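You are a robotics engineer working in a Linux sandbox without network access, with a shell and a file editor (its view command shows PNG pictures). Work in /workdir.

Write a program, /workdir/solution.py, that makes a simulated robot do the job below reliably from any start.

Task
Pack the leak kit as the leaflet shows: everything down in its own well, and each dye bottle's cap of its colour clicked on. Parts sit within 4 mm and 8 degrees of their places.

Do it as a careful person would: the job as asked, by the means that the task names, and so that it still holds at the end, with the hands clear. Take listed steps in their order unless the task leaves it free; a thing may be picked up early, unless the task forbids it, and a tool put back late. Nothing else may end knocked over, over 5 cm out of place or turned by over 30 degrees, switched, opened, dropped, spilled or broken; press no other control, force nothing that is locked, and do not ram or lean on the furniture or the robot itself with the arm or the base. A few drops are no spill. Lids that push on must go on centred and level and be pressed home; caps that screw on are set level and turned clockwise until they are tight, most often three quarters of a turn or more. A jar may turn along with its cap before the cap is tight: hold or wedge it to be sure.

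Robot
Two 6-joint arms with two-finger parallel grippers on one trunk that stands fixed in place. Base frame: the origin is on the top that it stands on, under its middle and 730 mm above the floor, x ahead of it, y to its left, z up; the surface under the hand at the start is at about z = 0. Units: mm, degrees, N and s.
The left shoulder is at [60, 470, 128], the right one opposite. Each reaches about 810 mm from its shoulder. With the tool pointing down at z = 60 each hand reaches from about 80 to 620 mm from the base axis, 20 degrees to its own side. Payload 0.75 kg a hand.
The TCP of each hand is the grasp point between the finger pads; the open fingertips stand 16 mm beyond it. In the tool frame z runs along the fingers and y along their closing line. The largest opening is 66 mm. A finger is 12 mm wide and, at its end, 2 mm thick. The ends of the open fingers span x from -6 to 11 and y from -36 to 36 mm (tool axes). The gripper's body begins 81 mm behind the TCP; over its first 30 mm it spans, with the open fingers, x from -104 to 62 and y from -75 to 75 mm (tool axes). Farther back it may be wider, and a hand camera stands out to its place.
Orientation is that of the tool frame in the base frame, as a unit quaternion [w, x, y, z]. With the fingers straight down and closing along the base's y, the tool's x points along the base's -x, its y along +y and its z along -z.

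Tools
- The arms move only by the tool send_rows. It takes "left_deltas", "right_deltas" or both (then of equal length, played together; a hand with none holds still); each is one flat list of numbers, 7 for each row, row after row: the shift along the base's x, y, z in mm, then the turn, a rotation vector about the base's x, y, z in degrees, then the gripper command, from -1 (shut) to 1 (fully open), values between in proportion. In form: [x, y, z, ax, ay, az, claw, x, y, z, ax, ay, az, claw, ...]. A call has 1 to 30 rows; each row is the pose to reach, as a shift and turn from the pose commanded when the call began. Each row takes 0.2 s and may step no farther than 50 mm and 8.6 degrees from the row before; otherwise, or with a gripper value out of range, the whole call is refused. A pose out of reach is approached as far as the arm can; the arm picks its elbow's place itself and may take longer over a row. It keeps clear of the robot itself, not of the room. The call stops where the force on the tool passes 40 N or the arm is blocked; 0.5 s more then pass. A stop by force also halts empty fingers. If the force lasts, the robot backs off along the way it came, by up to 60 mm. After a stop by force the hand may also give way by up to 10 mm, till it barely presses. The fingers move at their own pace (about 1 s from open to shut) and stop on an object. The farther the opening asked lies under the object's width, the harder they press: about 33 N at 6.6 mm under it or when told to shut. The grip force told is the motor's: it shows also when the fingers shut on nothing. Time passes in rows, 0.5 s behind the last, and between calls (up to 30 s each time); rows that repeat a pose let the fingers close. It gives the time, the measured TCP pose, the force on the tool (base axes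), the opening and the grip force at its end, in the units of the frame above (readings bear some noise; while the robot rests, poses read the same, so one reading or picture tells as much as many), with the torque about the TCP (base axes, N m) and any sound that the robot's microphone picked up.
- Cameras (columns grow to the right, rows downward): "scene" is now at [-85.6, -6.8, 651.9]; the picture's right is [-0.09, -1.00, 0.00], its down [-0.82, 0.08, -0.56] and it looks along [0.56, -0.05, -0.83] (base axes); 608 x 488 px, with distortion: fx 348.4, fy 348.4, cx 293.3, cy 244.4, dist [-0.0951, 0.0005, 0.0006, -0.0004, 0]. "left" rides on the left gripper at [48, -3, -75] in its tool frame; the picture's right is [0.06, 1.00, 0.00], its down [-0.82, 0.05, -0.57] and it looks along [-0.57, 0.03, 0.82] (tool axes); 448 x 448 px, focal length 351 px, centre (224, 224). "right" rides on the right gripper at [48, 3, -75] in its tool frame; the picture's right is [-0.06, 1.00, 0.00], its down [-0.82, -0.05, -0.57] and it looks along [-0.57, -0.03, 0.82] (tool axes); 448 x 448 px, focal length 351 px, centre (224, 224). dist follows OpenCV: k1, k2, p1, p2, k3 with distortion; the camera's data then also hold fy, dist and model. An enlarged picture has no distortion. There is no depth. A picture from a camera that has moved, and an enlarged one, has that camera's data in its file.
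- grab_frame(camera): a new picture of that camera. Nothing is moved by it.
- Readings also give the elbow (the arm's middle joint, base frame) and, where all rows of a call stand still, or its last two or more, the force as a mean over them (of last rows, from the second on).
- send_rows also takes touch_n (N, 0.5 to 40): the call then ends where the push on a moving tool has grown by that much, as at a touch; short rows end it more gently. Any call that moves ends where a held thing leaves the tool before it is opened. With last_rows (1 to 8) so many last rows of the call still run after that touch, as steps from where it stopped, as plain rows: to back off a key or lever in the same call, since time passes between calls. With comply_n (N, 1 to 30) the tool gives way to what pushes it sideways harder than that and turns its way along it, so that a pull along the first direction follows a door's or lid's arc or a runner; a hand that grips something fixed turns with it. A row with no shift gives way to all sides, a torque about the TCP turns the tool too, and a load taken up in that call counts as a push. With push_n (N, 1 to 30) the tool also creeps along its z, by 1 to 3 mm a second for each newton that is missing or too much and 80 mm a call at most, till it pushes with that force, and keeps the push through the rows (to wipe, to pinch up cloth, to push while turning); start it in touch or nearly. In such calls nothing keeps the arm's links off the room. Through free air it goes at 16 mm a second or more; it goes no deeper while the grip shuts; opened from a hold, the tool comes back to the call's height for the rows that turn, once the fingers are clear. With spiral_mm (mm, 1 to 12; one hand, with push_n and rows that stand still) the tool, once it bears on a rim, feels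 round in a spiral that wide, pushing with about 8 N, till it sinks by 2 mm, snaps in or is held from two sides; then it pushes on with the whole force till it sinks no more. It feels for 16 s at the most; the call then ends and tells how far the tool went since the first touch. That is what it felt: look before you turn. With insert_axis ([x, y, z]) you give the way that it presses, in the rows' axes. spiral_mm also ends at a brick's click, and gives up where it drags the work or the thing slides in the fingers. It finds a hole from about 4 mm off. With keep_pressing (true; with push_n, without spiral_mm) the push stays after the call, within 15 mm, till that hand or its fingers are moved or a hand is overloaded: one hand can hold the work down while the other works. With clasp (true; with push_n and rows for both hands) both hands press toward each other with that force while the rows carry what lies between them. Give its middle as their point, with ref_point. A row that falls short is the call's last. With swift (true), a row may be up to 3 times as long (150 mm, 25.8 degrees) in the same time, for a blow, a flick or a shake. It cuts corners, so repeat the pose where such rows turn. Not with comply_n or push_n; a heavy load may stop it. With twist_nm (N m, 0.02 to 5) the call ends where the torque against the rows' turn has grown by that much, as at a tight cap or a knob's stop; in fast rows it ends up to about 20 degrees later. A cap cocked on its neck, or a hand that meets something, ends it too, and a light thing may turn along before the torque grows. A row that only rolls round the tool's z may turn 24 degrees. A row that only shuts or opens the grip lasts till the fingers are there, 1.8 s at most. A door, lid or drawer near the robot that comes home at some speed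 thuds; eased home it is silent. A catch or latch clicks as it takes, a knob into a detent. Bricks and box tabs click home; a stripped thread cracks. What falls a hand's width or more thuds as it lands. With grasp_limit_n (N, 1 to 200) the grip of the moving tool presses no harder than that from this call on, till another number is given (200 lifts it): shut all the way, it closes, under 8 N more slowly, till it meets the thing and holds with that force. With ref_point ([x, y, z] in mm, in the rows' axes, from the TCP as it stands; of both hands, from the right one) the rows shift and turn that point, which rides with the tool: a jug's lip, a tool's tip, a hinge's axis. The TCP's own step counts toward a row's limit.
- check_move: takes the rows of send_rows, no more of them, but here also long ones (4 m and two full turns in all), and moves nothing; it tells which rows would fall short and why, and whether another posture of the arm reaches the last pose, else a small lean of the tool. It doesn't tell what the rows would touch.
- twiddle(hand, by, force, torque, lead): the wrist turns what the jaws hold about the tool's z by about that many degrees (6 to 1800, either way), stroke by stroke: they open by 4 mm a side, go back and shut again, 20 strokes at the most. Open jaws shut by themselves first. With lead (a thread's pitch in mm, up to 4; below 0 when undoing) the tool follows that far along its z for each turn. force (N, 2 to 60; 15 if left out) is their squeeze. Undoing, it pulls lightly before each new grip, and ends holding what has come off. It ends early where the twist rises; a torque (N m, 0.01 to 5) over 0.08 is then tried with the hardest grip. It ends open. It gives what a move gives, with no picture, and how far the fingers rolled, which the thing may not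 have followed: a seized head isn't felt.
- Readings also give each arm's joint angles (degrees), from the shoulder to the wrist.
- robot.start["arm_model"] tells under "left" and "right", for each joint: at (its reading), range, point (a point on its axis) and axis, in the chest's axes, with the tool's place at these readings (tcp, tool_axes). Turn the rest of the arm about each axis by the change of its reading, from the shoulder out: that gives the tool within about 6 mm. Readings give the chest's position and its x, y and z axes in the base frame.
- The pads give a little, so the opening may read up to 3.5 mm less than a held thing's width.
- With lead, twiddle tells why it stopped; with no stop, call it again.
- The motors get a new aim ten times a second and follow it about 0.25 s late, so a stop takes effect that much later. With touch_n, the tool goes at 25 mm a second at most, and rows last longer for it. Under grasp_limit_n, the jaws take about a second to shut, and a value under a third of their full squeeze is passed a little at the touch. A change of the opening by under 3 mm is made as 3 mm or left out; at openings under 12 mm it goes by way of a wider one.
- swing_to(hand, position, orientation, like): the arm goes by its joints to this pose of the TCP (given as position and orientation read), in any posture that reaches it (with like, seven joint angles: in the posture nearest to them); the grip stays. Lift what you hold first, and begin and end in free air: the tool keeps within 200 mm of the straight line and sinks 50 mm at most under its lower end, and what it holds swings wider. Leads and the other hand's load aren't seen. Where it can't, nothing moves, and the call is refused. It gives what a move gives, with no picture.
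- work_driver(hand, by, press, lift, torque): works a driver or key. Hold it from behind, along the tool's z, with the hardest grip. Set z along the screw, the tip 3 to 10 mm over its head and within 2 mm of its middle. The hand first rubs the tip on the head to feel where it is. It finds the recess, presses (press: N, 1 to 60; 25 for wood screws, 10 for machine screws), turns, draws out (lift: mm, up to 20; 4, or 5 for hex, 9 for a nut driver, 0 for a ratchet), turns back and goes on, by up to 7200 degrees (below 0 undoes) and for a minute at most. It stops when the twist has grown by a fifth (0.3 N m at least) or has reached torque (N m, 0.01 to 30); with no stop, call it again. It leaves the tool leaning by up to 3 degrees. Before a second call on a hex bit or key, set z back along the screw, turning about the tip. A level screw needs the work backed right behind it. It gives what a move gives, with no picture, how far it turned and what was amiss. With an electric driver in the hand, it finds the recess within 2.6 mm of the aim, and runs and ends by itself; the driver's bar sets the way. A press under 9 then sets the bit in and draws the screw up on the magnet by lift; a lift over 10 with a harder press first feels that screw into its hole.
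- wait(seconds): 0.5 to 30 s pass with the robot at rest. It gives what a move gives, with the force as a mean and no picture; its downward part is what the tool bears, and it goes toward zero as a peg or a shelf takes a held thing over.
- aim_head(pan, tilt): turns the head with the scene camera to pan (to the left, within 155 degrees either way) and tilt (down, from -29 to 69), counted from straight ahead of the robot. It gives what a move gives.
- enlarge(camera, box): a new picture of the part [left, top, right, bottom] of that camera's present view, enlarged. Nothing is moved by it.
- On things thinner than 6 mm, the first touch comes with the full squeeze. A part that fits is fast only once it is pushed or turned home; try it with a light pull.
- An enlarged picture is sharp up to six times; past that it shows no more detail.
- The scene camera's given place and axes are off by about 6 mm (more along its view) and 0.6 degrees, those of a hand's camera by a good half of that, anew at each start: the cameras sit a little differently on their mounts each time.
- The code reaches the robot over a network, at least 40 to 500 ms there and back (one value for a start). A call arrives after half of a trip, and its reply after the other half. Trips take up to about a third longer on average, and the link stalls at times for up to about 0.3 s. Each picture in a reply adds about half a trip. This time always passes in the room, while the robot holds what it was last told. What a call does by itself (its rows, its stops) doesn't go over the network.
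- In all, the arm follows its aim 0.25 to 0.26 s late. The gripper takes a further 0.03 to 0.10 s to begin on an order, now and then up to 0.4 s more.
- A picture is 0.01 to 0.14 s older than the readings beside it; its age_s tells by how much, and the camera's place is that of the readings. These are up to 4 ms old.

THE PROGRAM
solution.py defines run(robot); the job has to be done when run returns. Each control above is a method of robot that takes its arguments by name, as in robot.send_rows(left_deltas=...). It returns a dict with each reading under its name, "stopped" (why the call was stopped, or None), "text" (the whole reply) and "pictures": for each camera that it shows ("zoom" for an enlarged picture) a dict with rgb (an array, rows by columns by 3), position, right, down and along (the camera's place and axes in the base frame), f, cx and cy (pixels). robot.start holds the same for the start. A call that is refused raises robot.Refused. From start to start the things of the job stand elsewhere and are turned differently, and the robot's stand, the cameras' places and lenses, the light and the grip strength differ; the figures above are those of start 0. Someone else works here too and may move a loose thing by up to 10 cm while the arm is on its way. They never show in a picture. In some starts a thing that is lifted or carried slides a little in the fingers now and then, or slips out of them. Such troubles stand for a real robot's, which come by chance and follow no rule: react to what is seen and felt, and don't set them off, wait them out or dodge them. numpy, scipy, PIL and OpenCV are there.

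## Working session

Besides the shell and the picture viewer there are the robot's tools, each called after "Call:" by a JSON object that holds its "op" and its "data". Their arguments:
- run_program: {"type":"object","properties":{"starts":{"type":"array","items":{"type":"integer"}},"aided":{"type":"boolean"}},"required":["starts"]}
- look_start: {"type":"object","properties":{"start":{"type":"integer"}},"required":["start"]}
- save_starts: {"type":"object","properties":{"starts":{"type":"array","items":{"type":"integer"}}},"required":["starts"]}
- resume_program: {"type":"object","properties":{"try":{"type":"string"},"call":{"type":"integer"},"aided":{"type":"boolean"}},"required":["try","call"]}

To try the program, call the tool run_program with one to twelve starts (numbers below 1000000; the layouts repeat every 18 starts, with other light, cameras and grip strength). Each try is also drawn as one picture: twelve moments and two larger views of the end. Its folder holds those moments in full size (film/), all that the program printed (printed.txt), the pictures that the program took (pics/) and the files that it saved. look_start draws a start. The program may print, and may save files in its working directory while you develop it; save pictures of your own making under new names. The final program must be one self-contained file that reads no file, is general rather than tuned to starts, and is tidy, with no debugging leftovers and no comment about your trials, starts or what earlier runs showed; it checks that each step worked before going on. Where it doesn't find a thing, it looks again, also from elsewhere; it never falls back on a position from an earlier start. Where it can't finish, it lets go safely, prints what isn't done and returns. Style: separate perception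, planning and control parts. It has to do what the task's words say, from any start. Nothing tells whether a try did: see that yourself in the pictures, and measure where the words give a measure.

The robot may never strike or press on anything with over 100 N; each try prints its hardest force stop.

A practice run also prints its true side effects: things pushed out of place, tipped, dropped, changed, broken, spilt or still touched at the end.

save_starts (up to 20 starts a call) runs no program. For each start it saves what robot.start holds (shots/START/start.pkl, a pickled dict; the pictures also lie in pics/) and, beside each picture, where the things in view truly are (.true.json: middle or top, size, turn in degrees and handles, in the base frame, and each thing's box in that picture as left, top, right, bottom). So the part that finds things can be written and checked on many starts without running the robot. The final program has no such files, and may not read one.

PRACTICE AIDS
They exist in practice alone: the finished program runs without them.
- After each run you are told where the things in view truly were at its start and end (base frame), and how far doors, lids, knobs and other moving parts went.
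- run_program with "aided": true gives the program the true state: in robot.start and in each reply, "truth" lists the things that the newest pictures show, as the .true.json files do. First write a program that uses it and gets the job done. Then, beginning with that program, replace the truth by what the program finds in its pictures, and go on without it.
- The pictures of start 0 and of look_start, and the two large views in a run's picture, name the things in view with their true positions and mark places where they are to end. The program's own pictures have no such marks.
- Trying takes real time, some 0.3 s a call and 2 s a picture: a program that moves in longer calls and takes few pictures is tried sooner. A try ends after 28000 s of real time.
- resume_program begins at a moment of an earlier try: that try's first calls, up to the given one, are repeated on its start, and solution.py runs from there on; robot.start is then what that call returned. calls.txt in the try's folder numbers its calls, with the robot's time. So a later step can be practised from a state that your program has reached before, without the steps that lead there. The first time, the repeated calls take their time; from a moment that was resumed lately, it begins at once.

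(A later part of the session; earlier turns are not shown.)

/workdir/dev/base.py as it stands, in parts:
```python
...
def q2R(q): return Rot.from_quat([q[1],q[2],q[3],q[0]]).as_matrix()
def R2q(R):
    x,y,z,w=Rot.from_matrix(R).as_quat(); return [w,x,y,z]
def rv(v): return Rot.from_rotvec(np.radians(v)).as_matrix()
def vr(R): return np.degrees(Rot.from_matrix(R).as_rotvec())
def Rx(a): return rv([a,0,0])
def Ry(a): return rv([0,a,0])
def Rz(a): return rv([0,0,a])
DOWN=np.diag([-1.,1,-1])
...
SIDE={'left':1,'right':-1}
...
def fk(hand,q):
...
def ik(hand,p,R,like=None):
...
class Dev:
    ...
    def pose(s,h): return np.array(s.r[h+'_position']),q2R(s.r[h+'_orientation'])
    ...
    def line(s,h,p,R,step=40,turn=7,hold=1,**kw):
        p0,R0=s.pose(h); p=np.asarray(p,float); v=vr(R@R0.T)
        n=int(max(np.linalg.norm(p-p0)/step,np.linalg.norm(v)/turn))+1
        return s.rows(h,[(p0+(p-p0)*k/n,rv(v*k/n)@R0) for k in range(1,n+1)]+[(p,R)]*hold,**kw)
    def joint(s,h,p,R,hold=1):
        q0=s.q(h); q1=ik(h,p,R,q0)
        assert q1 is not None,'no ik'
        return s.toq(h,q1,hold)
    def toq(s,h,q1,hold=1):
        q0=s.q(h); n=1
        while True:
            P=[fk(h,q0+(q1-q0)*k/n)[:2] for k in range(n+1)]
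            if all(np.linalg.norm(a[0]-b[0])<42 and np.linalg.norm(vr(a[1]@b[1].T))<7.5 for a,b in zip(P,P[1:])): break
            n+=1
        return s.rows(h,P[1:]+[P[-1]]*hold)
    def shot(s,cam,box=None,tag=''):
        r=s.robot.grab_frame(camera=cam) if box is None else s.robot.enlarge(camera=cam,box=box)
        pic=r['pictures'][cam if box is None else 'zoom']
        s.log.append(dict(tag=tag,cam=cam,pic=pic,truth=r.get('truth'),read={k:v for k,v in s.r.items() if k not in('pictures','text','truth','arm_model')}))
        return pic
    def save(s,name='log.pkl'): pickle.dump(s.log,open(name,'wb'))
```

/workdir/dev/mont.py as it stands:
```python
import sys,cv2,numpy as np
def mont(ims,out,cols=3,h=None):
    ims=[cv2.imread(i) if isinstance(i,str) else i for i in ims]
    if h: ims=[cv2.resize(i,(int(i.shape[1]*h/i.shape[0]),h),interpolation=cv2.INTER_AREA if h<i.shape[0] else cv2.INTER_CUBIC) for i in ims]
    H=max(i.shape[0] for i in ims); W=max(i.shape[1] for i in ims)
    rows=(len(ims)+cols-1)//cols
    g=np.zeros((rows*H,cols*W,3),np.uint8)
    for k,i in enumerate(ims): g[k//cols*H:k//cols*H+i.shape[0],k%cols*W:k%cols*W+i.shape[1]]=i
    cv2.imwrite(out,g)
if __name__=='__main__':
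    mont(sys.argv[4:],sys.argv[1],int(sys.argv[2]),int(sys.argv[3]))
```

View /workdir/tmp/a.png

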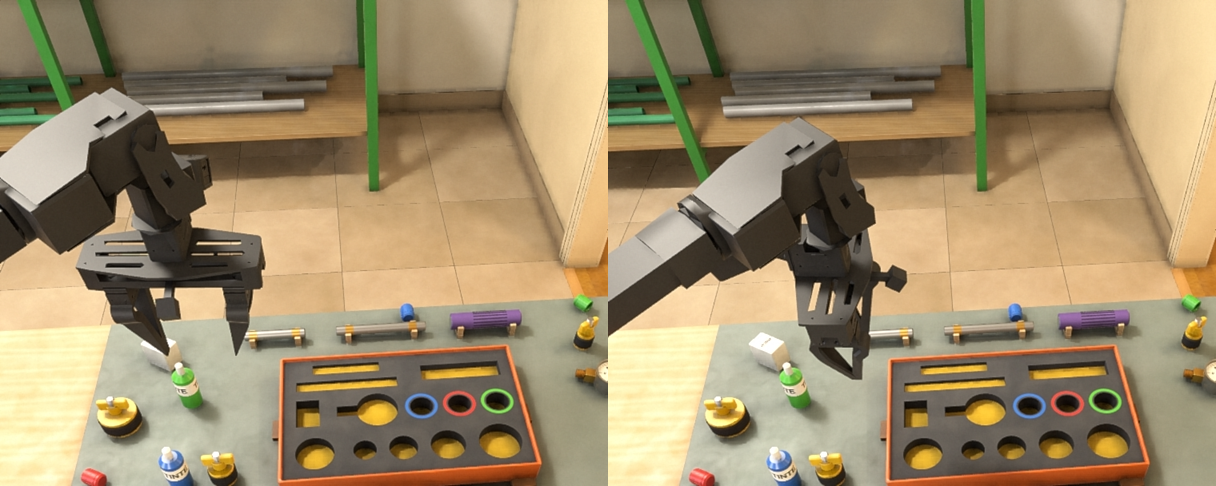

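View /workdir/runs/004_start0/pics/008_left.png

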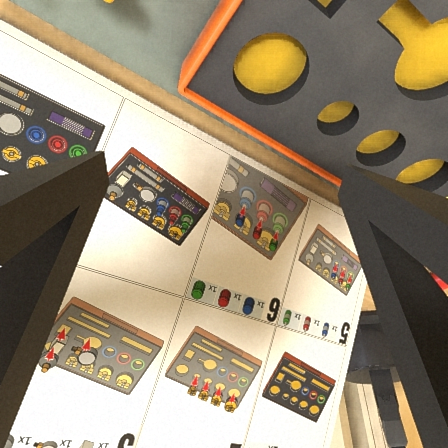

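```bash
cd /workdir; python3 - <<'EOF'
import sys; sys.path.insert(0,'/workdir/dev')
from base import *
for h,p,R in [('left',[420,130,200],Rz(15)@Ry(35)@Rz(180)@DOWN),('left',[380,100,200],Rz(20)@Ry(30)@Rz(180)@DOWN),('left',[370,40,190],Rz(10)@Ry(10)@Rz(180)@DOWN),('right',[360,-130,200],Rz(-10)@Ry(25)@Rz(180)@DOWN),('right',[350,-70,200],Rz(0)@Ry(15)@Rz(180)@DOWN),('right',[350,-190,200],Rz(-10)@Ry(25)@Rz(180)@DOWN),('left',[340,60,200],Rz(5)@Ry(20)@Rz(180)@DOWN)]:
    print(ik(h,p,R))
EOF
cat > dev/p1.py <<'EOF'
def run(robot):
    d=Dev(robot); t=time.time()
    def quad():
        for b in ([0,0,448,448],[60,0,260,200],[190,0,390,200],[90,130,270,310],[190,130,370,310],[50,260,238,448],[210,260,398,448]): d.shot(h,b)
    h='left'
    d.joint('left',[380,140,230],DOWN)
    d.joint('left',[340,60,200],Rz(5)@Ry(20)@Rz(180)@DOWN); quad()
    d.joint('left',[380,140,230],DOWN)
    d.joint('left',[380,300,230],DOWN)
    h='right'
    d.joint('right',[380,-300,230],DOWN)
    d.joint('right',[350,-190,200],Rz(-10)@Ry(25)@Rz(180)@DOWN); quad()
    d.joint('right',[350,-70,200],Rz(0)@Ry(15)@Rz(180)@DOWN); quad()
    print(time.time()-t, [x['truth'] for x in d.log if x['cam']=='right'][0])
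    d.save()
EOF
cat dev/base.py dev/p1.py > solution.py
```

```text
None
[  39.05702483   39.68900556   40.26090335   27.96054654  113.84581036
 -112.58093642]
[  50.93155678   49.23775384   19.62760265    9.69761348  115.70742525
 -115.20294915]
[  40.33452366   30.4758865    54.77329725   20.27069302  110.11434206
 -125.21758731]
[  49.49339373   38.58781567   38.35395814   12.29455287  112.45807914
 -126.73098173]
[  35.41518927   19.82958543   71.8614487    18.21506269  105.65169555
 -132.32680354]
[  49.25578952   41.1218614    34.78045198   17.83636463  115.00301908
 -119.70510758]
```

Call:
{"op": "run_program", "data": {"starts": [0], "aided": true}}

```text
start 0: the program ran to its end; ended at 31 s after 31 calls; force stops 0; side effects: none; picture: runs/005_start0/film.png
truly, at the start (base frame, mm): widest drain bung middle [465.0, 300.0, 37.0], turned 90.0 degrees; wide drain bung middle [356.0, -386.0, 37.0], turned 14.0 degrees; narrow drain bung middle [365.0, 160.0, 37.0], turned 90.0 degrees; narrowest drain bung middle [559.0, -348.0, 37.0], turned -61.0 degrees; dye bottle middle [497.0, 212.0, 48.0], turned 125.0 degrees; dye bottle middle [246.0, -356.0, 14.0], turned -87.0 degrees; dye bottle middle [361.0, 212.0, 48.0], turned 21.0 degrees; sniffer bell middle [450.0, -478.0, 38.0], turned 150.0 degrees; pressure gauge middle [483.0, -356.0, 25.0], turned 70.0 degrees; smoke pellet pack middle [579.0, 258.0, 30.0], turned -33.0 degrees; purple torch middle [605.0, -210.0, 31.0], turned 90.0 degrees; long listening rod middle [605.0, -55.0, 26.0], turned 90.0 degrees; short listening rod middle [605.0, 100.0, 26.0], turned 90.0 degrees; bottle cap middle [640.0, -370.0, 22.0], turned 32.0 degrees; bottle cap middle [372.0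, 317.0, 22.0], turned -115.0 degrees; bottle cap middle [640.0, -98.0, 22.0], turned -179.0 degrees
truly, at the end (base frame, mm): widest drain bung middle [465.0, 300.0, 37.0], turned 90.0 degrees; wide drain bung middle [356.0, -386.0, 37.0], turned 14.0 degrees; narrow drain bung middle [365.0, 160.0, 37.0], turned 90.0 degrees; narrowest drain bung middle [559.0, -348.0, 37.0], turned -61.0 degrees; dye bottle middle [497.0, 212.0, 48.0], turned 125.0 degrees; dye bottle middle [246.0, -356.0, 14.0], turned -87.0 degrees; dye bottle middle [361.0, 212.0, 48.0], turned 21.0 degrees; pressure gauge middle [483.0, -356.0, 25.0], turned 70.0 degrees; smoke pellet pack middle [579.0, 258.0, 30.0], turned -33.0 degrees; purple torch middle [605.0, -210.0, 31.0], turned 90.0 degrees; long listening rod middle [605.0, -55.0, 26.0], turned 90.0 degrees; short listening rod middle [605.0, 100.0, 26.0], turned 90.0 degrees; bottle cap middle [372.0, 317.0, 22.0], turned -115.0 degrees; leak kit case middle [433.0, -70.0, 29.0], turned 90.0 degrees; leaflet middle [188.0, 12.0, 133.0], turned 90.0 degrees; leak kit job board middle [485.0, -70.0, 16.0], turned 90.0 degrees
34.63269376754761 [{'name': 'widest drain bung', 'centre': [465.0, 300.0, 37.0], 'size': [52.0, 52.0, 50.0], 'yaw': 90.0, 'tilt': 0, 'foot_top_z': [12.0, 62.0]}, {'name': 'wide drain bung', 'centre': [356.0, -386.0, 37.0], 'size': [42.0, 42.0, 50.0], 'yaw': 14.0, 'tilt': 0, 'foot_top_z': [12.0, 62.0]}, {'name': 'narrow drain bung', 'centre': [365.0, 160.0, 37.0], 'size': [38.0, 34.0, 50.0], 'yaw': 90.0, 'tilt': 0, 'foot_top_z': [12.0, 62.0]}, {'name': 'narrowest drain bung', 'centre': [559.0, -348.0, 37.0], 'size': [31.0, 27.0, 50.0], 'yaw': -61.0, 'tilt': 0, 'foot_top_z': [12.0, 62.0]}, {'name': 'dye bottle',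 'centre': [497.0, 212.0, 48.0], 'size': [28.0, 28.0, 72.0], 'yaw': 125.0, 'tilt': 0, 'foot_top_z': [12.0, 84.0]}, {'name': 'dye bottle', 'centre': [246.0, -356.0, 14.0], 'size': [28.0, 28.0, 72.0], 'yaw': -87.0, 'tilt': 90, 'foot_top_z': [-3.0, 30.0]}, {'name': 'dye bottle', 'centre': [361.0, 212.0, 48.0], 'size': [28.0, 28.0, 72.0], 'yaw': 21.0, 'tilt': 0, 'foot_top_z': [12.0, 84.0]}, {'name': 'sniffer bell', 'centre': [450.0, -478.0, 38.0], 'size': [46.0, 46.0, 52.0], 'yaw': 150.0, 'tilt': 0, 'foot_top_z': [12.0, 64.0]}, {'name': 'pressure gauge', 'centre': [483.0, -356.0, 25.0], 'size': [76.0, 50.0, 25.0], 'yaw': 70.0, 'tilt': 0, 'foot_top_z': [12.0, 37.0]}, {'name': 'smoke pellet pack', 'centre': [579.0, 258.0, 30.0], 'size': [28.0, 42.0, 36.0], 'yaw': -33.0, 'tilt': 0, 'foot_top_z': [12.0, 48.0]}, {'name': 'purple torch', 'centre': [605.0, -210.0, 31.0], 'size': [104.0, 24.0, 24.0], 'yaw': 90.0, 'tilt': 3, 'foot_top_z': [18.0, 44.0]}, {'name': 'long listening rod', 'centre': [605.0, -55.0, 26.0], 'size': [132.0, 14.0, 14.0], 'yaw': 90.0, 'tilt': 4, 'foot_top_z': [18.0, 34.0]}, {'name': 'short listening rod', 'centre': [605.0, 100.0, 26.0], 'size': [88.0, 14.0, 14.0], 'yaw': 90.0, 'tilt': 4, 'foot_top_z': [18.0, 34.0]}, {'name': 'bottle cap', 'centre': [640.0, -370.0, 22.0], 'size': [19.0, 19.0, 24.0], 'yaw': 32.0, 'tilt': 90, 'foot_top_z': [12.0, 31.0]}, {'name': 'bottle cap', 'centre': [372.0, 317.0, 22.0], 'size': [19.0, 19.0, 24.0], 'yaw': -115.0, 'tilt': 90, 'foot_top_z': [12.0, 31.0]}, {'name': 'bottle cap', 'centre': [640.0, -98.0, 22.0], 'size': [19.0, 19.0, 24.0], 'yaw': -179.0, 'tilt': 90, 'foot_top_z': [12.0, 31.0]}]
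```

```bash
cd /workdir; python3 - <<'EOF'
import sys; sys.path.insert(0,'/workdir/dev')
from base import *; from mont import mont
L=pickle.load(open('runs/005_start0/log.pkl','rb'))
seen=set()
for x in L:
    for t in x['truth']:
        if t['name'].startswith('le') and t['name'] not in seen: seen.add(t['name']); print(t)
mont([L[i]['pic']['rgb'][::-1,::-1,::-1] for i in (0,7,14)],'tmp/a.png',3)
mont([L[i]['pic']['rgb'][::-1,::-1,::-1] for i in (20,19,18,17,16,15)],'tmp/b.png',2)
EOF
```

```text
(no output)
```

View /workdir/tmp/a.png

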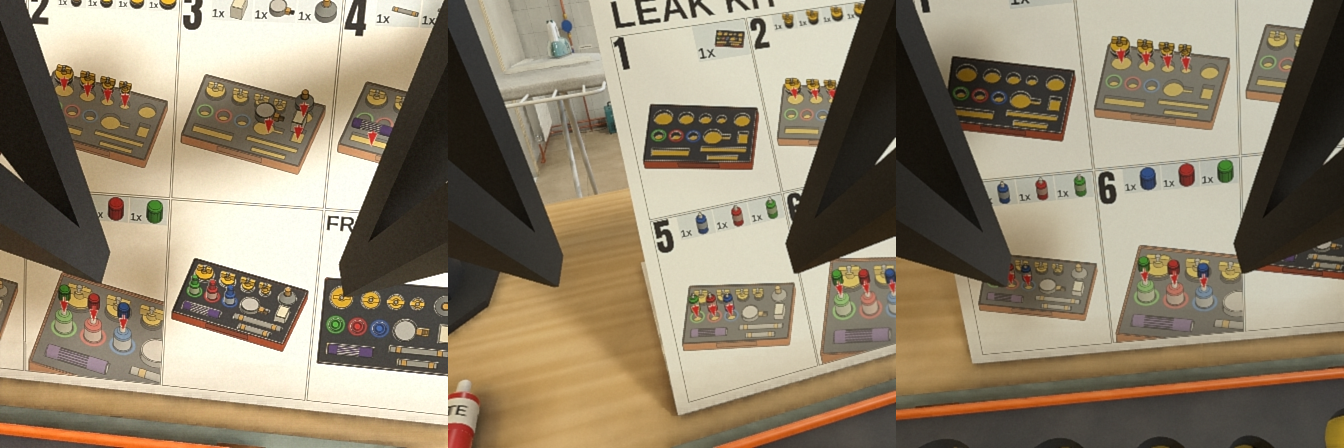

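```bash
cd /workdir; cat > dev/p1.py <<'EOF'
def run(robot):
    d=Dev(robot); t=time.time()
    h='left'
    d.joint('left',[380,140,230],DOWN)
    d.joint('left',[370,150,170],Rz(0)@Ry(10)@Rz(180)@DOWN); d.shot(h); d.shot(h,[130,100,330,300])
    d.joint('left',[340,150,170],Rz(0)@Ry(5)@Rz(180)@DOWN); d.shot(h); d.shot(h,[130,100,330,300])
    d.joint('left',[340,150,250],Rz(0)@Ry(25)@Rz(180)@DOWN); d.shot(h); d.shot(h,[130,150,330,350])
    d.joint('left',[340,130,290],Rz(10)@Ry(30)@Rz(180)@DOWN); d.shot(h); d.shot(h,[100,200,348,448])
    d.joint('left',[330,70,170],Rz(0)@Ry(5)@Rz(180)@DOWN); d.shot(h); d.shot(h,[130,100,330,300])
    d.shot('scene')
    d.save()
EOF
cat dev/base.py dev/p1.py > solution.py
python3 - <<'EOF'
import sys; sys.path.insert(0,'/workdir/dev')
from base import *
for p,R in [([370,150,170],Rz(0)@Ry(10)@Rz(180)@DOWN),([340,150,250],Rz(0)@Ry(25)@Rz(180)@DOWN),([340,130,290],Rz(10)@Ry(30)@Rz(180)@DOWN),([330,70,170],Rz(0)@Ry(5)@Rz(180)@DOWN),([340,150,290],Rz(10)@Ry(25)@Rz(180)@DOWN)]: print(ik('left',p,R))
EOF
```

```text
[  42.87231192   22.65235169   70.22693996    6.80566159   94.45248632
 -137.03395626]
[  41.28512524   27.63776845   49.84073564   18.86865094  120.43162151
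 -131.66643428]
None
[  54.30145862   27.74467182   61.61359153    4.06657331   93.55528055
 -125.54952221]
[  40.05670463   28.09956604   41.08696876   23.34428243  125.14600155
 -118.78500366]
```

```bash
cd /workdir; sed -i 's/\[340,130,290\],Rz(10)@Ry(30)/[340,150,280],Rz(10)@Ry(25)/' dev/p1.py; cat dev/base.py dev/p1.py > solution.py
```

```text
(no output)
```

Call:
{"op": "run_program", "data": {"starts": [0]}}

```text
start 0: the program ran to its end; ended at 16 s after 18 calls; force stops 0; side effects: none; picture: runs/006_start0/film.png
truly, at the start (base frame, mm): widest drain bung middle [465.0, 300.0, 37.0], turned 90.0 degrees; wide drain bung middle [356.0, -386.0, 37.0], turned 14.0 degrees; narrow drain bung middle [365.0, 160.0, 37.0], turned 90.0 degrees; narrowest drain bung middle [559.0, -348.0, 37.0], turned -61.0 degrees; dye bottle middle [497.0, 212.0, 48.0], turned 125.0 degrees; dye bottle middle [246.0, -356.0, 14.0], turned -87.0 degrees; dye bottle middle [361.0, 212.0, 48.0], turned 21.0 degrees; sniffer bell middle [450.0, -478.0, 38.0], turned 150.0 degrees; pressure gauge middle [483.0, -356.0, 25.0], turned 70.0 degrees; smoke pellet pack middle [579.0, 258.0, 30.0], turned -33.0 degrees; purple torch middle [605.0, -210.0, 31.0], turned 90.0 degrees; long listening rod middle [605.0, -55.0, 26.0], turned 90.0 degrees; short listening rod middle [605.0, 100.0, 26.0], turned 90.0 degrees; bottle cap middle [640.0, -370.0, 22.0], turned 32.0 degrees; bottle cap middle [372.0, 317.0, 22.0], turned -115.0 degrees; bottle cap middle [640.0, -98.0, 22.0], turned -179.0 degrees
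truly, at the end (base frame, mm): widest drain bung middle [465.0, 300.0, 37.0], turned 90.0 degrees; wide drain bung middle [356.0, -386.0, 37.0], turned 14.0 degrees; narrow drain bung middle [365.0, 160.0, 37.0], turned 90.0 degrees; narrowest drain bung middle [559.0, -348.0, 37.0], turned -61.0 degrees; dye bottle middle [497.0, 212.0, 48.0], turned 125.0 degrees; dye bottle middle [246.0, -356.0, 14.0], turned -87.0 degrees; dye bottle middle [361.0, 212.0, 48.0], turned 21.0 degrees; sniffer bell middle [450.0, -478.0, 38.0], turned 150.0 degrees; pressure gauge middle [483.0, -356.0, 25.0], turned 70.0 degrees; smoke pellet pack middle [579.0, 258.0, 30.0], turned -33.0 degrees; purple torch middle [605.0, -210.0, 31.0], turned 90.0 degrees; long listening rod middle [605.0, -55.0, 26.0], turned 90.0 degrees; bottle cap middle [640.0, -370.0, 22.0], turned 32.0 degrees; bottle cap middle [372.0, 317.0, 22.0], turned -115.0 degrees; bottle cap middle [640.0, -98.0, 22.0], turned -179.0 degrees; leaflet middle [188.0, 12.0, 133.0], turned 90.0 degrees
```

```bash
cd /workdir; python3 - <<'EOF'
import sys; sys.path.insert(0,'/workdir/dev')
from base import *; from mont import mont
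L=pickle.load(open('runs/006_start0/log.pkl','rb'))
mont([L[i]['pic']['rgb'][::-1,::-1,::-1] for i in (0,1,3,6,7,9)],'tmp/a.png',3)
EOF
```

```text
(no output)
```

View /workdir/tmp/a.png

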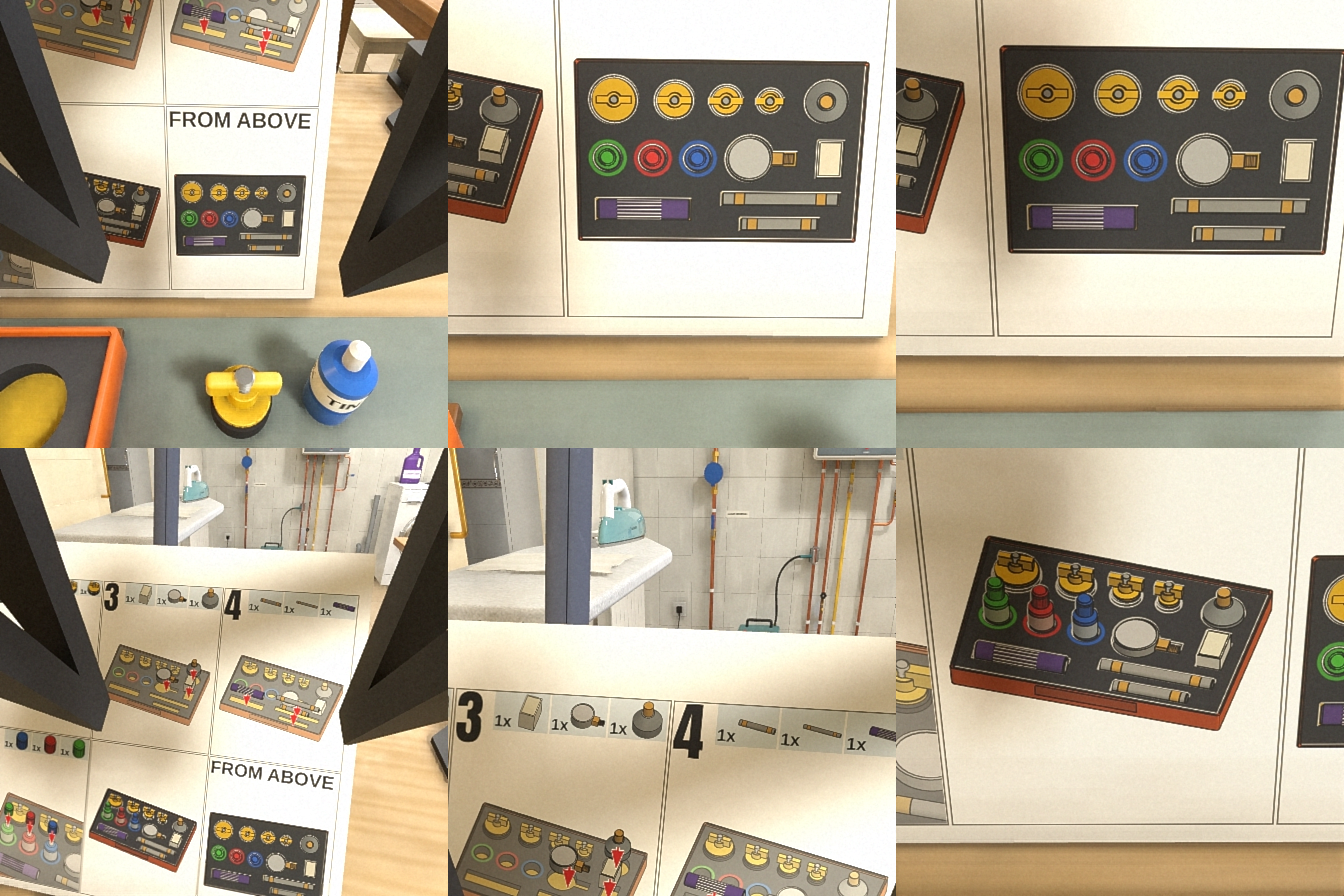

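```bash
cd /workdir
cat > dev/p2.py <<'EOF'
GP=np.array([[x,y,z] for x in(-6,11) for y in(-36,36) for z in(16,)]+[[x,y,z] for x in(-30,30) for y in(-75,75) for z in(-81,-111)]+[[x,y,z] for x in(-104,62) for y in(-22,22) for z in(-81,-130)],float)
def clear(h,q,foot=284,y0=-198,y1=222,zmin=60):
    p,R,(sh,el,wr)=fk(h,q)
    G=p+GP@R.T
    out=(G[:,0]<335)|(G[:,0]>531)|(G[:,1]<-240)|(G[:,1]>100)
    if (G[:,2]<np.where(out,100,zmin)).any(): return False
    t=np.linspace(0,1,12)[:,None]
    A=np.vstack([sh+(el-sh)*t,el+(wr-el)*t,wr+(p-wr)*t*.5]); rad=np.r_[np.full(len(A),65),np.full(len(G),25)]
    P=np.vstack([A,G])-[foot,0,5]; u=np.array([-.5,0,.866])
    s=np.clip(P@u,0,300); C=s[:,None]*u; C[:,1]=np.clip(P[:,1],y0,y1)
    return (np.linalg.norm(P-C,axis=1)>rad).all()
def path_ok(h,a,b): return all(clear(h,a+(b-a)*t) for t in np.linspace(0,1,15))
def tilted(h,p,tilt,side,roll):
    az=np.degrees(np.arctan2(p[1]-470*SIDE[h],p[0]-60))
    return Rz(az)@Rx(side)@Ry(-tilt)@Rz(roll)@DOWN
def run(robot):
    d=Dev(robot); rng=np.random.default_rng(1); t0=time.time()
    T=robot.start['truth']; rod=[t for t in T if t['name'].startswith('long')][0]['centre']
    C=np.array([rod[0]-172,rod[1]-15,44.])
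    home={h:ik(h,[330,SIDE[h]*480,250],DOWN) for h in SIDE}
    for h in SIDE:
        p,R=d.pose(h); d.line(h,p+[0,0,max(0,260-p[2])],R); d.toq(h,home[h])
    for b in ([220,160,390,270],[130,120,480,290]): d.shot('scene',b,'scene')
    for h in SIDE:
        n=0
        while n<32:
            p=C+[rng.uniform(-90,90),rng.uniform(-130,130),rng.uniform(45,130)]
            R=tilted(h,p,rng.uniform(-5,45),rng.uniform(-20,20),rng.uniform(-150,150))
            q=ik(h,p,R)
            if q is None or q[2]<22 or abs(q[4])<20 or abs(q[3])>100: continue
            c=p+R@[48,0,-75]; a=R@[-.57,0,.82]
            if a[2]>-.45: continue
            hit=c+a*(44-c[2])/a[2]-C
            if abs(hit[0])>80 or abs(hit[1])>140: continue
            if not path_ok(h,d.q(h),q): continue
            d.toq(h,q,2); d.shot(h,None,'cal'); d.log[-1]['cmd']=q; n+=1
            if n%8==0:
                p0,R0=d.pose(h); out=[]
                for v in ([1,0,0],)*4+([-1,0,0],)*4+([0,1,0],)*3+([0,-1,0],)*3+([0,0,1],)*2+([0,0,-1],)*3:
                    d.r=robot.send_rows(**{h+'_deltas':[*map(float,v),0,0,0,1]}); out.append((d.pose(h)[0]-p0).round(1).tolist())
                    if n==8 and len(out) in(4,8,11,14,16,19): d.shot(h,None,'step')
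                print(h,'err',(p0-p).round(1),vr(R0@R.T).round(1),out)
        for k in range(200):
            if path_ok(h,d.q(h),home[h]): break
            via=ik(h,C+[rng.uniform(-90,0),SIDE[h]*rng.uniform(100,300),rng.uniform(150,250)],DOWN)
            if via is not None and path_ok(h,d.q(h),via): d.toq(h,via)
        d.toq(h,home[h])
    print(time.time()-t0)
    d.save()
EOF
cat dev/base.py dev/p2.py > solution.py
```

```text
(no output)
```

Call:
{"op": "run_program", "data": {"starts": [0,18,36], "aided": true}}

```text
start 0: the simulator could not run this start; take another

start 18: the simulator could not run this start; take another

start 36: the simulator could not run this start; take another
```

```bash
cd /workdir; ls -la runs runs/00[7-9]* 2>/dev/null | head -50; for f in runs/00[7-9]*/printed.txt; do echo $f; head -c 1500 $f; done; df -h /workdir | tail -1; free -m; ps aux --sort=-%cpu | head -5
```

```text
runs:
total 40
drwxr-xr-x 10 agent agent 4096 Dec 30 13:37 .
drwxr-xr-x  8 agent agent 4096 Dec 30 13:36 ..
drwxr-xr-x  3 agent agent 4096 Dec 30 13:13 002_start1
drwxr-xr-x  4 agent agent 4096 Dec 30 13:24 003_start0
drwxr-xr-x  4 agent agent 4096 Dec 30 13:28 004_start0
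drwxr-xr-x  4 agent agent 4096 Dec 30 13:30 005_start0
drwxr-xr-x  4 agent agent 4096 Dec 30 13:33 006_start0
drwxr-xr-x  4 agent agent 4096 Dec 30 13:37 007_start0
drwxr-xr-x  4 agent agent 4096 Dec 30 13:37 007_start18
drwxr-xr-x  4 agent agent 4096 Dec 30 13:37 007_start36

runs/007_start0:
total 28
drwxr-xr-x  4 agent agent 4096 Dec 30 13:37 .
drwxr-xr-x 10 agent agent 4096 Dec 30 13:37 ..
drwxr-xr-x  2 agent agent 4096 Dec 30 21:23 .link
drwxr-xr-x  2 agent agent 4096 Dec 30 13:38 pics
-rw-r--r--  1 agent agent  397 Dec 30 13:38 printed.txt
-rw-r--r--  1 agent agent 6488 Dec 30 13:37 solution.py

runs/007_start18:
total 28
drwxr-xr-x  4 agent agent 4096 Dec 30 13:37 .
drwxr-xr-x 10 agent agent 4096 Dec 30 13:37 ..
drwxr-xr-x  2 agent agent 4096 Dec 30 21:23 .link
drwxr-xr-x  2 agent agent 4096 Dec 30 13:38 pics
-rw-r--r--  1 agent agent  390 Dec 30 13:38 printed.txt
-rw-r--r--  1 agent agent 6488 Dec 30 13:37 solution.py

runs/007_start36:
total 28
drwxr-xr-x  4 agent agent 4096 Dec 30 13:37 .
drwxr-xr-x 10 agent agent 4096 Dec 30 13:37 ..
drwxr-xr-x  2 agent agent 4096 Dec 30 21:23 .link
drwxr-xr-x  2 agent agent 4096 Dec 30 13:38 pics
-rw-r--r--  1 agent agent  403 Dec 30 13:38 printed.txt
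-rw-r--r--  1 agent agent 6488 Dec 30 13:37 solution.py
runs/007_start0/printed.txt
left err [ 2.2 -1.1 -0.6] [ 0.8  2.  -0.4] [[0.8, 0.5, -0.3], [1.8, 0.2, 0.3], [2.8, 0.3, -0.2], [3.9, -0.2, 0.0], [4.0, -0.2, 0.1], [3.4, 0.5, -1.9], [3.2, 0.6, -4.1], [2.0, 1.8, -10.0], [1.7, 2.1, -11.8], [0.9, 2.8, -15.2], [0.4, 3.5, -18.2], [0.3, 3.5, -18.1], [0.4, 3.4, -17.8], [1.6, 2.3, -13.4], [1.6, 2.2, -13.1], [1.1, 2.6, -12.9], [1.4, 1.9, -11.1], [1.2, 1.9, -11.1], [1.2, 1.9, -11.2]]
runs/007_start18/printed.txt
left err [ 1.6  0.2 -1.3] [1.2 1.7 0.2] [[0.1, -0.1, 0.5], [1.3, -0.8, 0.5], [2.7, -1.2, 1.1], [3.8, -0.5, 0.5], [3.9, -0.4, 0.4], [2.9, 0.5, -3.7], [2.4, 1.1, -6.4], [2.1, 1.1, -8.7], [1.6, 1.9, -11.4], [1.3, 2.0, -12.5], [0.4, 3.2, -16.6], [0.4, 3.2, -16.5], [0.5, 3.1, -16.2], [1.5, 1.3, -11.7], [1.4, 1.4, -10.2], [1.4, 0.9, -8.0], [1.4, 0.8, -7.6], [1.3, 0.9, -7.5], [1.6, 0.6, -8.0]]
runs/007_start36/printed.txt
left err [ 1.3 -0.5 -1.7] [ 0.8  1.6 -0.2] [[0.3, -0.1, -0.2], [1.9, -0.6, -0.2], [3.0, -0.5, -0.4], [3.6, -0.8, -0.8], [3.9, -0.7, -1.0], [3.7, -0.1, -3.9], [3.4, 0.4, -6.0], [2.1, 1.3, -11.2], [1.3, 2.0, -14.4], [1.1, 2.4, -16.2], [-0.2, 3.8, -21.5], [-0.1, 3.8, -21.2], [0.6, 3.2, -19.0], [1.7, 1.6, -13.5], [1.9, 1.1, -10.4], [2.0, 0.9, -10.0], [1.8, 0.8, -9.7], [1.8, 0.7, -9.4], [1.8, 0.6, -9.3]]
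/dev/vda        252G  1.5G   80G   2% /
               total        used        free      shared  buff/cache   available
Mem:            3984         200        3882          13          48        3783
Swap:              0           0           0
USER       PID %CPU %MEM    VSZ   RSS TTY      STAT START   TIME COMMAND
root         1  0.2  0.3  64652 12740 ?        S<Ll 09:35   1:26 /process_api --firecracker-init --addr 0.0.0.0:2024 --max-ws-buffer-size 32768 --block-local-connections --log-vsock-port 5002 --control-vsock-port 5001 --listen-vsock-port 2024 --tcp-readiness-only --auth-required
root      1473  0.0  0.0      0     0 ?        I    21:23   0:00 [kworker/1:0-events]
root       714  0.0  0.0      0     0 ?        I    13:09   0:02 [kworker/0:2-virtio_vsock]
```

```bash
cd /workdir
rm -rf runs/007_*/.link
cat >> dev/base.py <<'EOF'
import signal, os
def _bark(*a): raise SystemExit('watchdog')
def watchdog(s): signal.signal(signal.SIGALRM,_bark); signal.alarm(s)
class Trk(Dev):
    """tracks the commanded pose"""
    def __init__(s,robot):
        Dev.__init__(s,robot); s.cmd={h:s.pose(h) for h in SIDE}; s.qc={h:s.q(h) for h in SIDE}; s.moves=[]
    def toq(s,h,q1,hold=1,tag='',**kw):
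        q0=s.qc[h]
        for n in range(1,200):
            P=[fk(h,q0+(q1-q0)*k/n)[:2] for k in range(n+1)]
            if all(np.linalg.norm(a[0]-b[0])<42 and np.linalg.norm(vr(a[1]@b[1].T))<7.5 for a,b in zip(P,P[1:])): break
        poses=P[1:]+[P[-1]]*hold; p0,R0=s.cmd[h]
        for _ in range(20):
            if not poses: break
            flat=[]; n=0
            for p,R in poses[:30]:
                v=vr(R@R0.T)
                if np.linalg.norm(v)>165: break
                flat+=[*(p-p0),*v,s.grip[h]]; n+=1
            s.r=s.robot.send_rows(**{h+'_deltas':[float(x) for x in flat]},**kw)
            if s.r['stopped']: print('STOP',s.r['stopped'])
            p0,R0=poses[n-1]; poses=poses[n:]
        s.cmd[h]=(p0,R0); s.qc[h]=q1
        s.moves.append(dict(h=h,tag=tag,qc=q1,q=s.q(h),pose=s.pose(h),F=s.r[h+'_contact_force'],T=s.r[h+'_torque'],t=s.r['time_s']))
    def swing(s,h,q):
        p,R,_=fk(h,q)
        s.r=s.robot.swing_to(hand=h,position=[float(x) for x in p],orientation=[float(x) for x in R2q(R)],like=[float(x) for x in np.insert(q,2,0)])
        s.cmd[h]=(p,R); s.qc[h]=q
        s.moves.append(dict(h=h,tag='swing',qc=q,q=s.q(h),pose=s.pose(h),F=s.r[h+'_contact_force'],T=s.r[h+'_torque'],t=s.r['time_s']))
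    def save(s,name='log.pkl'): pickle.dump(dict(log=s.log,moves=s.moves),open(name,'wb'))
EOF
python3 - <<'EOF'
s=open('/workdir/dev/p2.py').read()
head=s[:s.index('def run(robot)')]
open('/workdir/dev/clear0.py','w').write(head)
EOF
cat > dev/p2.py <<'EOF'
def run(robot):
    watchdog(1200)
    d=Trk(robot)
    try: go(d,robot)
    finally: d.save()
def go(d,robot):
    rng=np.random.default_rng(1); t0=time.time()
    C=np.array([433,-70,44.])
    home={h:ik(h,[330,SIDE[h]*480,250],DOWN) for h in SIDE}
    for h in SIDE:
        d.swing(h,home[h]); print('swing',d.q(h)-home[h],d.r['time_s'])
    for b in ([220,160,390,270],[130,120,480,290]): d.shot('scene',b,'scene')
    for h in SIDE:
        n=0
        for _ in range(20000):
            if n>=32: break
            p=C+[rng.uniform(-90,90),rng.uniform(-130,130),rng.uniform(60,130)]
            R=tilted(h,p,rng.uniform(-5,45),rng.uniform(-20,20),rng.uniform(-150,150))
            q=ik(h,p,R)
            if q is None or q[2]<22 or abs(q[4])<20 or abs(q[3])>100: continue
            c=p+R@[48,0,-75]; a=R@[-.57,0,.82]
            if a[2]>-.45: continue
            hit=c+a*(44-c[2])/a[2]-C
            if abs(hit[0])>80 or abs(hit[1])>140: continue
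            if not path_ok(h,d.qc[h],q): continue
            d.toq(h,q,1,'big'); d.shot(h,None,'cal'); d.log[-1]['k']=len(d.moves)-1; n+=1
            if n%16==0:
                sg=rng.choice([-1,1],6)
                for off in list(np.arange(.25,2.1,.25))+list(np.arange(1.75,-2.1,-.25))+list(np.arange(-1.75,.1,.25)):
                    d.toq(h,q+sg*off*[1,.7,1,1,1,1],0,'step')
                    if abs(off)*4%4==0: d.shot(h,None,'step'); d.log[-1]['k']=len(d.moves)-1
                d.r=robot.wait(seconds=3); print('creep',d.q(h)-d.moves[-1]['q'])
        for k in range(200):
            if path_ok(h,d.qc[h],home[h]): break
            via=ik(h,C+[rng.uniform(-90,0),SIDE[h]*rng.uniform(100,300),rng.uniform(150,250)],DOWN)
            if via is not None and path_ok(h,d.qc[h],via): d.toq(h,via)
        d.toq(h,home[h]); print(h,n,time.time()-t0)
EOF
cat dev/base.py dev/clear0.py dev/p2.py > solution.py
cat > dev/fake.py <<'EOF'
"""dry run: a robot that follows perfectly, to catch hangs and exceptions before a real run"""
import sys,runpy,pickle,os; sys.path.insert(0,'/workdir/dev')
from base import *
import json
class Fake:
    class Refused(Exception): pass
    def __init__(s,k):
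        s.start=pickle.load(open(f'/workdir/shots/{k}/start.pkl','rb')); s.start['truth']=json.load(open(f'/workdir/shots/{k}/pics/000_scene.true.json'))['things']; s.r=dict(s.start); s.n=0
    def _set(s,h,p,R):
        q=ik(h,p,R,np.delete(np.array(s.r[h+'_joint angles']),2))
        if q is None: print('FAKE: unreachable',h,p); return
        s.r=dict(s.r); s.r[h+'_position']=list(p); s.r[h+'_orientation']=R2q(R); s.r[h+'_joint angles']=list(np.insert(q,2,0))
    def send_rows(s,**k):
        s.n+=1
        for h in SIDE:
            if h+'_deltas' in k:
                D=np.reshape(k[h+'_deltas'],(-1,7)); p,R=np.array(s.r[h+'_position']),q2R(s.r[h+'_orientation'])
                for row in D: s._set(h,p+row[:3],rv(row[3:6])@R)
        return s.r
    def swing_to(s,hand,position,orientation,like=None): s._set(hand,np.array(position),q2R(orientation)); return s.r
    def wait(s,seconds): return s.r
    def grab_frame(s,camera): s.n+=1; return s.r
    def enlarge(s,camera,box): s.n+=1; return dict(s.r,pictures={'zoom':s.r['pictures'][camera]})
os.chdir('/workdir/tmp'); f=Fake(int(sys.argv[1])); runpy.run_path('/workdir/solution.py')['run'](f); print('calls',f.n)
EOF
timeout 200 python3 dev/fake.py 0
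```

```text
swing [-4.44089210e-16 -7.10542736e-15  1.42108547e-14  0.00000000e+00
 -1.42108547e-14 -4.44089210e-16] 0.0
swing [-4.44089210e-16 -7.10542736e-15  1.42108547e-14  0.00000000e+00
 -1.42108547e-14 -4.44089210e-16] 0.0
creep [0. 0. 0. 0. 0. 0.]
creep [0. 0. 0. 0. 0. 0.]
left 32 0.5063047409057617
creep [0. 0. 0. 0. 0. 0.]
creep [0. 0. 0. 0. 0. 0.]
right 32 1.1504154205322266
calls 312
```

Call:
{"op": "run_program", "data": {"starts": [0,18,36], "aided": true}}

```text
start 0: the program ran to its end; ended at 437 s after 318 calls; force stops 0; side effects: none; picture: runs/008_start0/film.png
truly, at the start (base frame, mm): widest drain bung middle [465.0, 300.0, 37.0], turned 90.0 degrees; wide drain bung middle [356.0, -386.0, 37.0], turned 14.0 degrees; narrow drain bung middle [365.0, 160.0, 37.0], turned 90.0 degrees; narrowest drain bung middle [559.0, -348.0, 37.0], turned -61.0 degrees; dye bottle middle [497.0, 212.0, 48.0], turned 125.0 degrees; dye bottle middle [246.0, -356.0, 14.0], turned -87.0 degrees; dye bottle middle [361.0, 212.0, 48.0], turned 21.0 degrees; sniffer bell middle [450.0, -478.0, 38.0], turned 150.0 degrees; pressure gauge middle [483.0, -356.0, 25.0], turned 70.0 degrees; smoke pellet pack middle [579.0, 258.0, 30.0], turned -33.0 degrees; purple torch middle [605.0, -210.0, 31.0], turned 90.0 degrees; long listening rod middle [605.0, -55.0, 26.0], turned 90.0 degrees; short listening rod middle [605.0, 100.0, 26.0], turned 90.0 degrees; bottle cap middle [640.0, -370.0, 22.0], turned 32.0 degrees; bottle cap middle [372.0, 317.0, 22.0], turned -115.0 degrees; bottle cap middle [640.0, -98.0, 22.0], turned -179.0 degrees
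truly, at the end (base frame, mm): widest drain bung middle [465.0, 300.0, 37.0], turned 90.0 degrees; wide drain bung middle [356.0, -386.0, 37.0], turned 14.0 degrees; narrow drain bung middle [365.0, 160.0, 37.0], turned 90.0 degrees; narrowest drain bung middle [559.0, -348.0, 37.0], turned -61.0 degrees; dye bottle middle [497.0, 212.0, 48.0], turned 125.0 degrees; dye bottle middle [246.0, -356.0, 14.0], turned -87.0 degrees; dye bottle middle [361.0, 212.0, 48.0], turned 21.0 degrees; sniffer bell middle [450.0, -478.0, 38.0], turned 150.0 degrees; pressure gauge middle [483.0, -356.0, 25.0], turned 70.0 degrees; smoke pellet pack middle [579.0, 258.0, 30.0], turned -33.0 degrees; purple torch middle [605.0, -210.0, 31.0], turned 90.0 degrees; long listening rod middle [605.0, -55.0, 26.0], turned 90.0 degrees; short listening rod middle [605.0, 100.0, 26.0], turned 90.0 degrees; bottle cap middle [640.0, -370.0, 22.0], turned 32.0 degrees; bottle cap middle [372.0, 317.0, 22.0], turned -115.0 degrees; bottle cap middle [640.0, -98.0, 22.0], turned -179.0 degrees
swing [ 0.4210964   1.46924229 -0.06183746 -0.1        -0.30740482  0.3210964 ] 1.6
swing [-0.2789036   1.56924229 -0.06183746  0.         -0.30740482 -0.3789036 ] 3.1
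creep [ 0.1 -0.1  0.1  0.  -0.1  0.2]
creep [ 0.  -0.1 -0.1  0.   0.   0.1]
left 32 205.15541315078735
creep [ 0.2 -0.1 -0.3 -0.4  0.4  0.3]
creep [-0.1 -0.1  0.1  0.   0.   0. ]
right 32 412.66579270362854

start 18: the program ran to its end; ended at 449 s after 318 calls; force stops 0; side effects: none; picture: runs/008_start18/film.png
truly, at the start (base frame, mm): widest drain bung middle [465.0, 300.0, 37.0], turned 90.0 degrees; wide drain bung middle [356.0, -386.0, 37.0], turned 14.0 degrees; narrow drain bung middle [365.0, 160.0, 37.0], turned 90.0 degrees; narrowest drain bung middle [559.0, -348.0, 37.0], turned -61.0 degrees; dye bottle middle [497.0, 212.0, 48.0], turned 125.0 degrees; dye bottle middle [246.0, -356.0, 14.0], turned -87.0 degrees; dye bottle middle [361.0, 212.0, 48.0], turned 21.0 degrees; sniffer bell middle [450.0, -478.0, 38.0], turned 150.0 degrees; pressure gauge middle [483.0, -356.0, 25.0], turned 70.0 degrees; smoke pellet pack middle [579.0, 258.0, 30.0], turned -33.0 degrees; purple torch middle [605.0, -210.0, 31.0], turned 90.0 degrees; long listening rod middle [605.0, -55.0, 26.0], turned 90.0 degrees; short listening rod middle [605.0, 100.0, 26.0], turned 90.0 degrees; bottle cap middle [640.0, -370.0, 22.0], turned 32.0 degrees; bottle cap middle [372.0, 317.0, 22.0], turned -115.0 degrees; bottle cap middle [640.0, -98.0, 22.0], turned -179.0 degrees
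truly, at the end (base frame, mm): widest drain bung middle [465.0, 300.0, 37.0], turned 90.0 degrees; wide drain bung middle [356.0, -386.0, 37.0], turned 14.0 degrees; narrow drain bung middle [365.0, 160.0, 37.0], turned 90.0 degrees; narrowest drain bung middle [559.0, -348.0, 37.0], turned -61.0 degrees; dye bottle middle [497.0, 212.0, 48.0], turned 125.0 degrees; dye bottle middle [246.0, -356.0, 14.0], turned -87.0 degrees; dye bottle middle [361.0, 212.0, 48.0], turned 21.0 degrees; sniffer bell middle [450.0, -478.0, 38.0], turned 150.0 degrees; pressure gauge middle [483.0, -356.0, 25.0], turned 70.0 degrees; smoke pellet pack middle [579.0, 258.0, 30.0], turned -33.0 degrees; purple torch middle [605.0, -210.0, 31.0], turned 90.0 degrees; long listening rod middle [605.0, -55.0, 26.0], turned 90.0 degrees; short listening rod middle [605.0, 100.0, 26.0], turned 90.0 degrees; bottle cap middle [640.0, -370.0, 22.0], turned 32.0 degrees; bottle cap middle [372.0, 317.0, 22.0], turned -115.0 degrees; bottle cap middle [640.0, -98.0, 22.0], turned -179.0 degrees
swing [ 0.2210964   1.66924229 -0.26183746  0.1         0.19259518  0.3210964 ] 1.9
swing [-0.2789036   1.76924229 -0.26183746 -0.1        -0.00740482 -0.2789036 ] 3.5
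creep [0.1 0.  0.2 0.  0.  0. ]
creep [ 0.  -0.1 -0.1  0.  -0.1  0. ]
left 32 208.0549349784851
creep [ 0.  -0.1 -0.2  0.   0.   0. ]
creep [-0.1 -0.1  0.2  0.   0.   0.1]
right 32 420.5630147457123

start 36: the program ran to its end; ended at 504 s after 318 calls; force stops 0; side effects: none; picture: runs/008_start36/film.png
truly, at the start (base frame, mm): widest drain bung middle [465.0, 300.0, 37.0], turned 90.0 degrees; wide drain bung middle [356.0, -386.0, 37.0], turned 14.0 degrees; narrow drain bung middle [365.0, 160.0, 37.0], turned 90.0 degrees; narrowest drain bung middle [559.0, -348.0, 37.0], turned -61.0 degrees; dye bottle middle [497.0, 212.0, 48.0], turned 125.0 degrees; dye bottle middle [246.0, -356.0, 14.0], turned -87.0 degrees; dye bottle middle [361.0, 212.0, 48.0], turned 21.0 degrees; sniffer bell middle [450.0, -478.0, 38.0], turned 150.0 degrees; pressure gauge middle [483.0, -356.0, 25.0], turned 70.0 degrees; smoke pellet pack middle [579.0, 258.0, 30.0], turned -33.0 degrees; purple torch middle [605.0, -210.0, 31.0], turned 90.0 degrees; long listening rod middle [605.0, -55.0, 26.0], turned 90.0 degrees; short listening rod middle [605.0, 100.0, 26.0], turned 90.0 degrees; bottle cap middle [640.0, -370.0, 22.0], turned 32.0 degrees; bottle cap middle [372.0, 317.0, 22.0], turned -115.0 degrees; bottle cap middle [640.0, -98.0, 22.0], turned -179.0 degrees
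truly, at the end (base frame, mm): widest drain bung middle [465.0, 300.0, 37.0], turned 90.0 degrees; wide drain bung middle [356.0, -386.0, 37.0], turned 14.0 degrees; narrow drain bung middle [365.0, 160.0, 37.0], turned 90.0 degrees; narrowest drain bung middle [559.0, -348.0, 37.0], turned -61.0 degrees; dye bottle middle [497.0, 212.0, 48.0], turned 125.0 degrees; dye bottle middle [246.0, -356.0, 14.0], turned -87.0 degrees; dye bottle middle [361.0, 212.0, 48.0], turned 21.0 degrees; sniffer bell middle [450.0, -478.0, 38.0], turned 150.0 degrees; pressure gauge middle [483.0, -356.0, 25.0], turned 70.0 degrees; smoke pellet pack middle [579.0, 258.0, 30.0], turned -33.0 degrees; purple torch middle [605.0, -210.0, 31.0], turned 90.0 degrees; long listening rod middle [605.0, -55.0, 26.0], turned 90.0 degrees; short listening rod middle [605.0, 100.0, 26.0], turned 90.0 degrees; bottle cap middle [640.0, -370.0, 22.0], turned 32.0 degrees; bottle cap middle [372.0, 317.0, 22.0], turned -115.0 degrees; bottle cap middle [640.0, -98.0, 22.0], turned -179.0 degrees
swing [ 0.2210964   1.56924229 -0.16183746  0.         -0.20740482  0.1210964 ] 1.7
swing [ 0.2210964   1.56924229 -0.16183746  0.2         0.19259518  0.0210964 ] 3.8
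creep [ 0.1 -0.1  0.2  0.   0.   0. ]
creep [ 0.1 -0.1  0.  -0.4 -0.1  0.3]
left 32 230.64812970161438
creep [ 0.1  0.  -0.2  0.   0.   0.2]
creep [ 0.  -0.1  0.2  0.1 -0.1  0.1]
right 32 457.4515130519867
```

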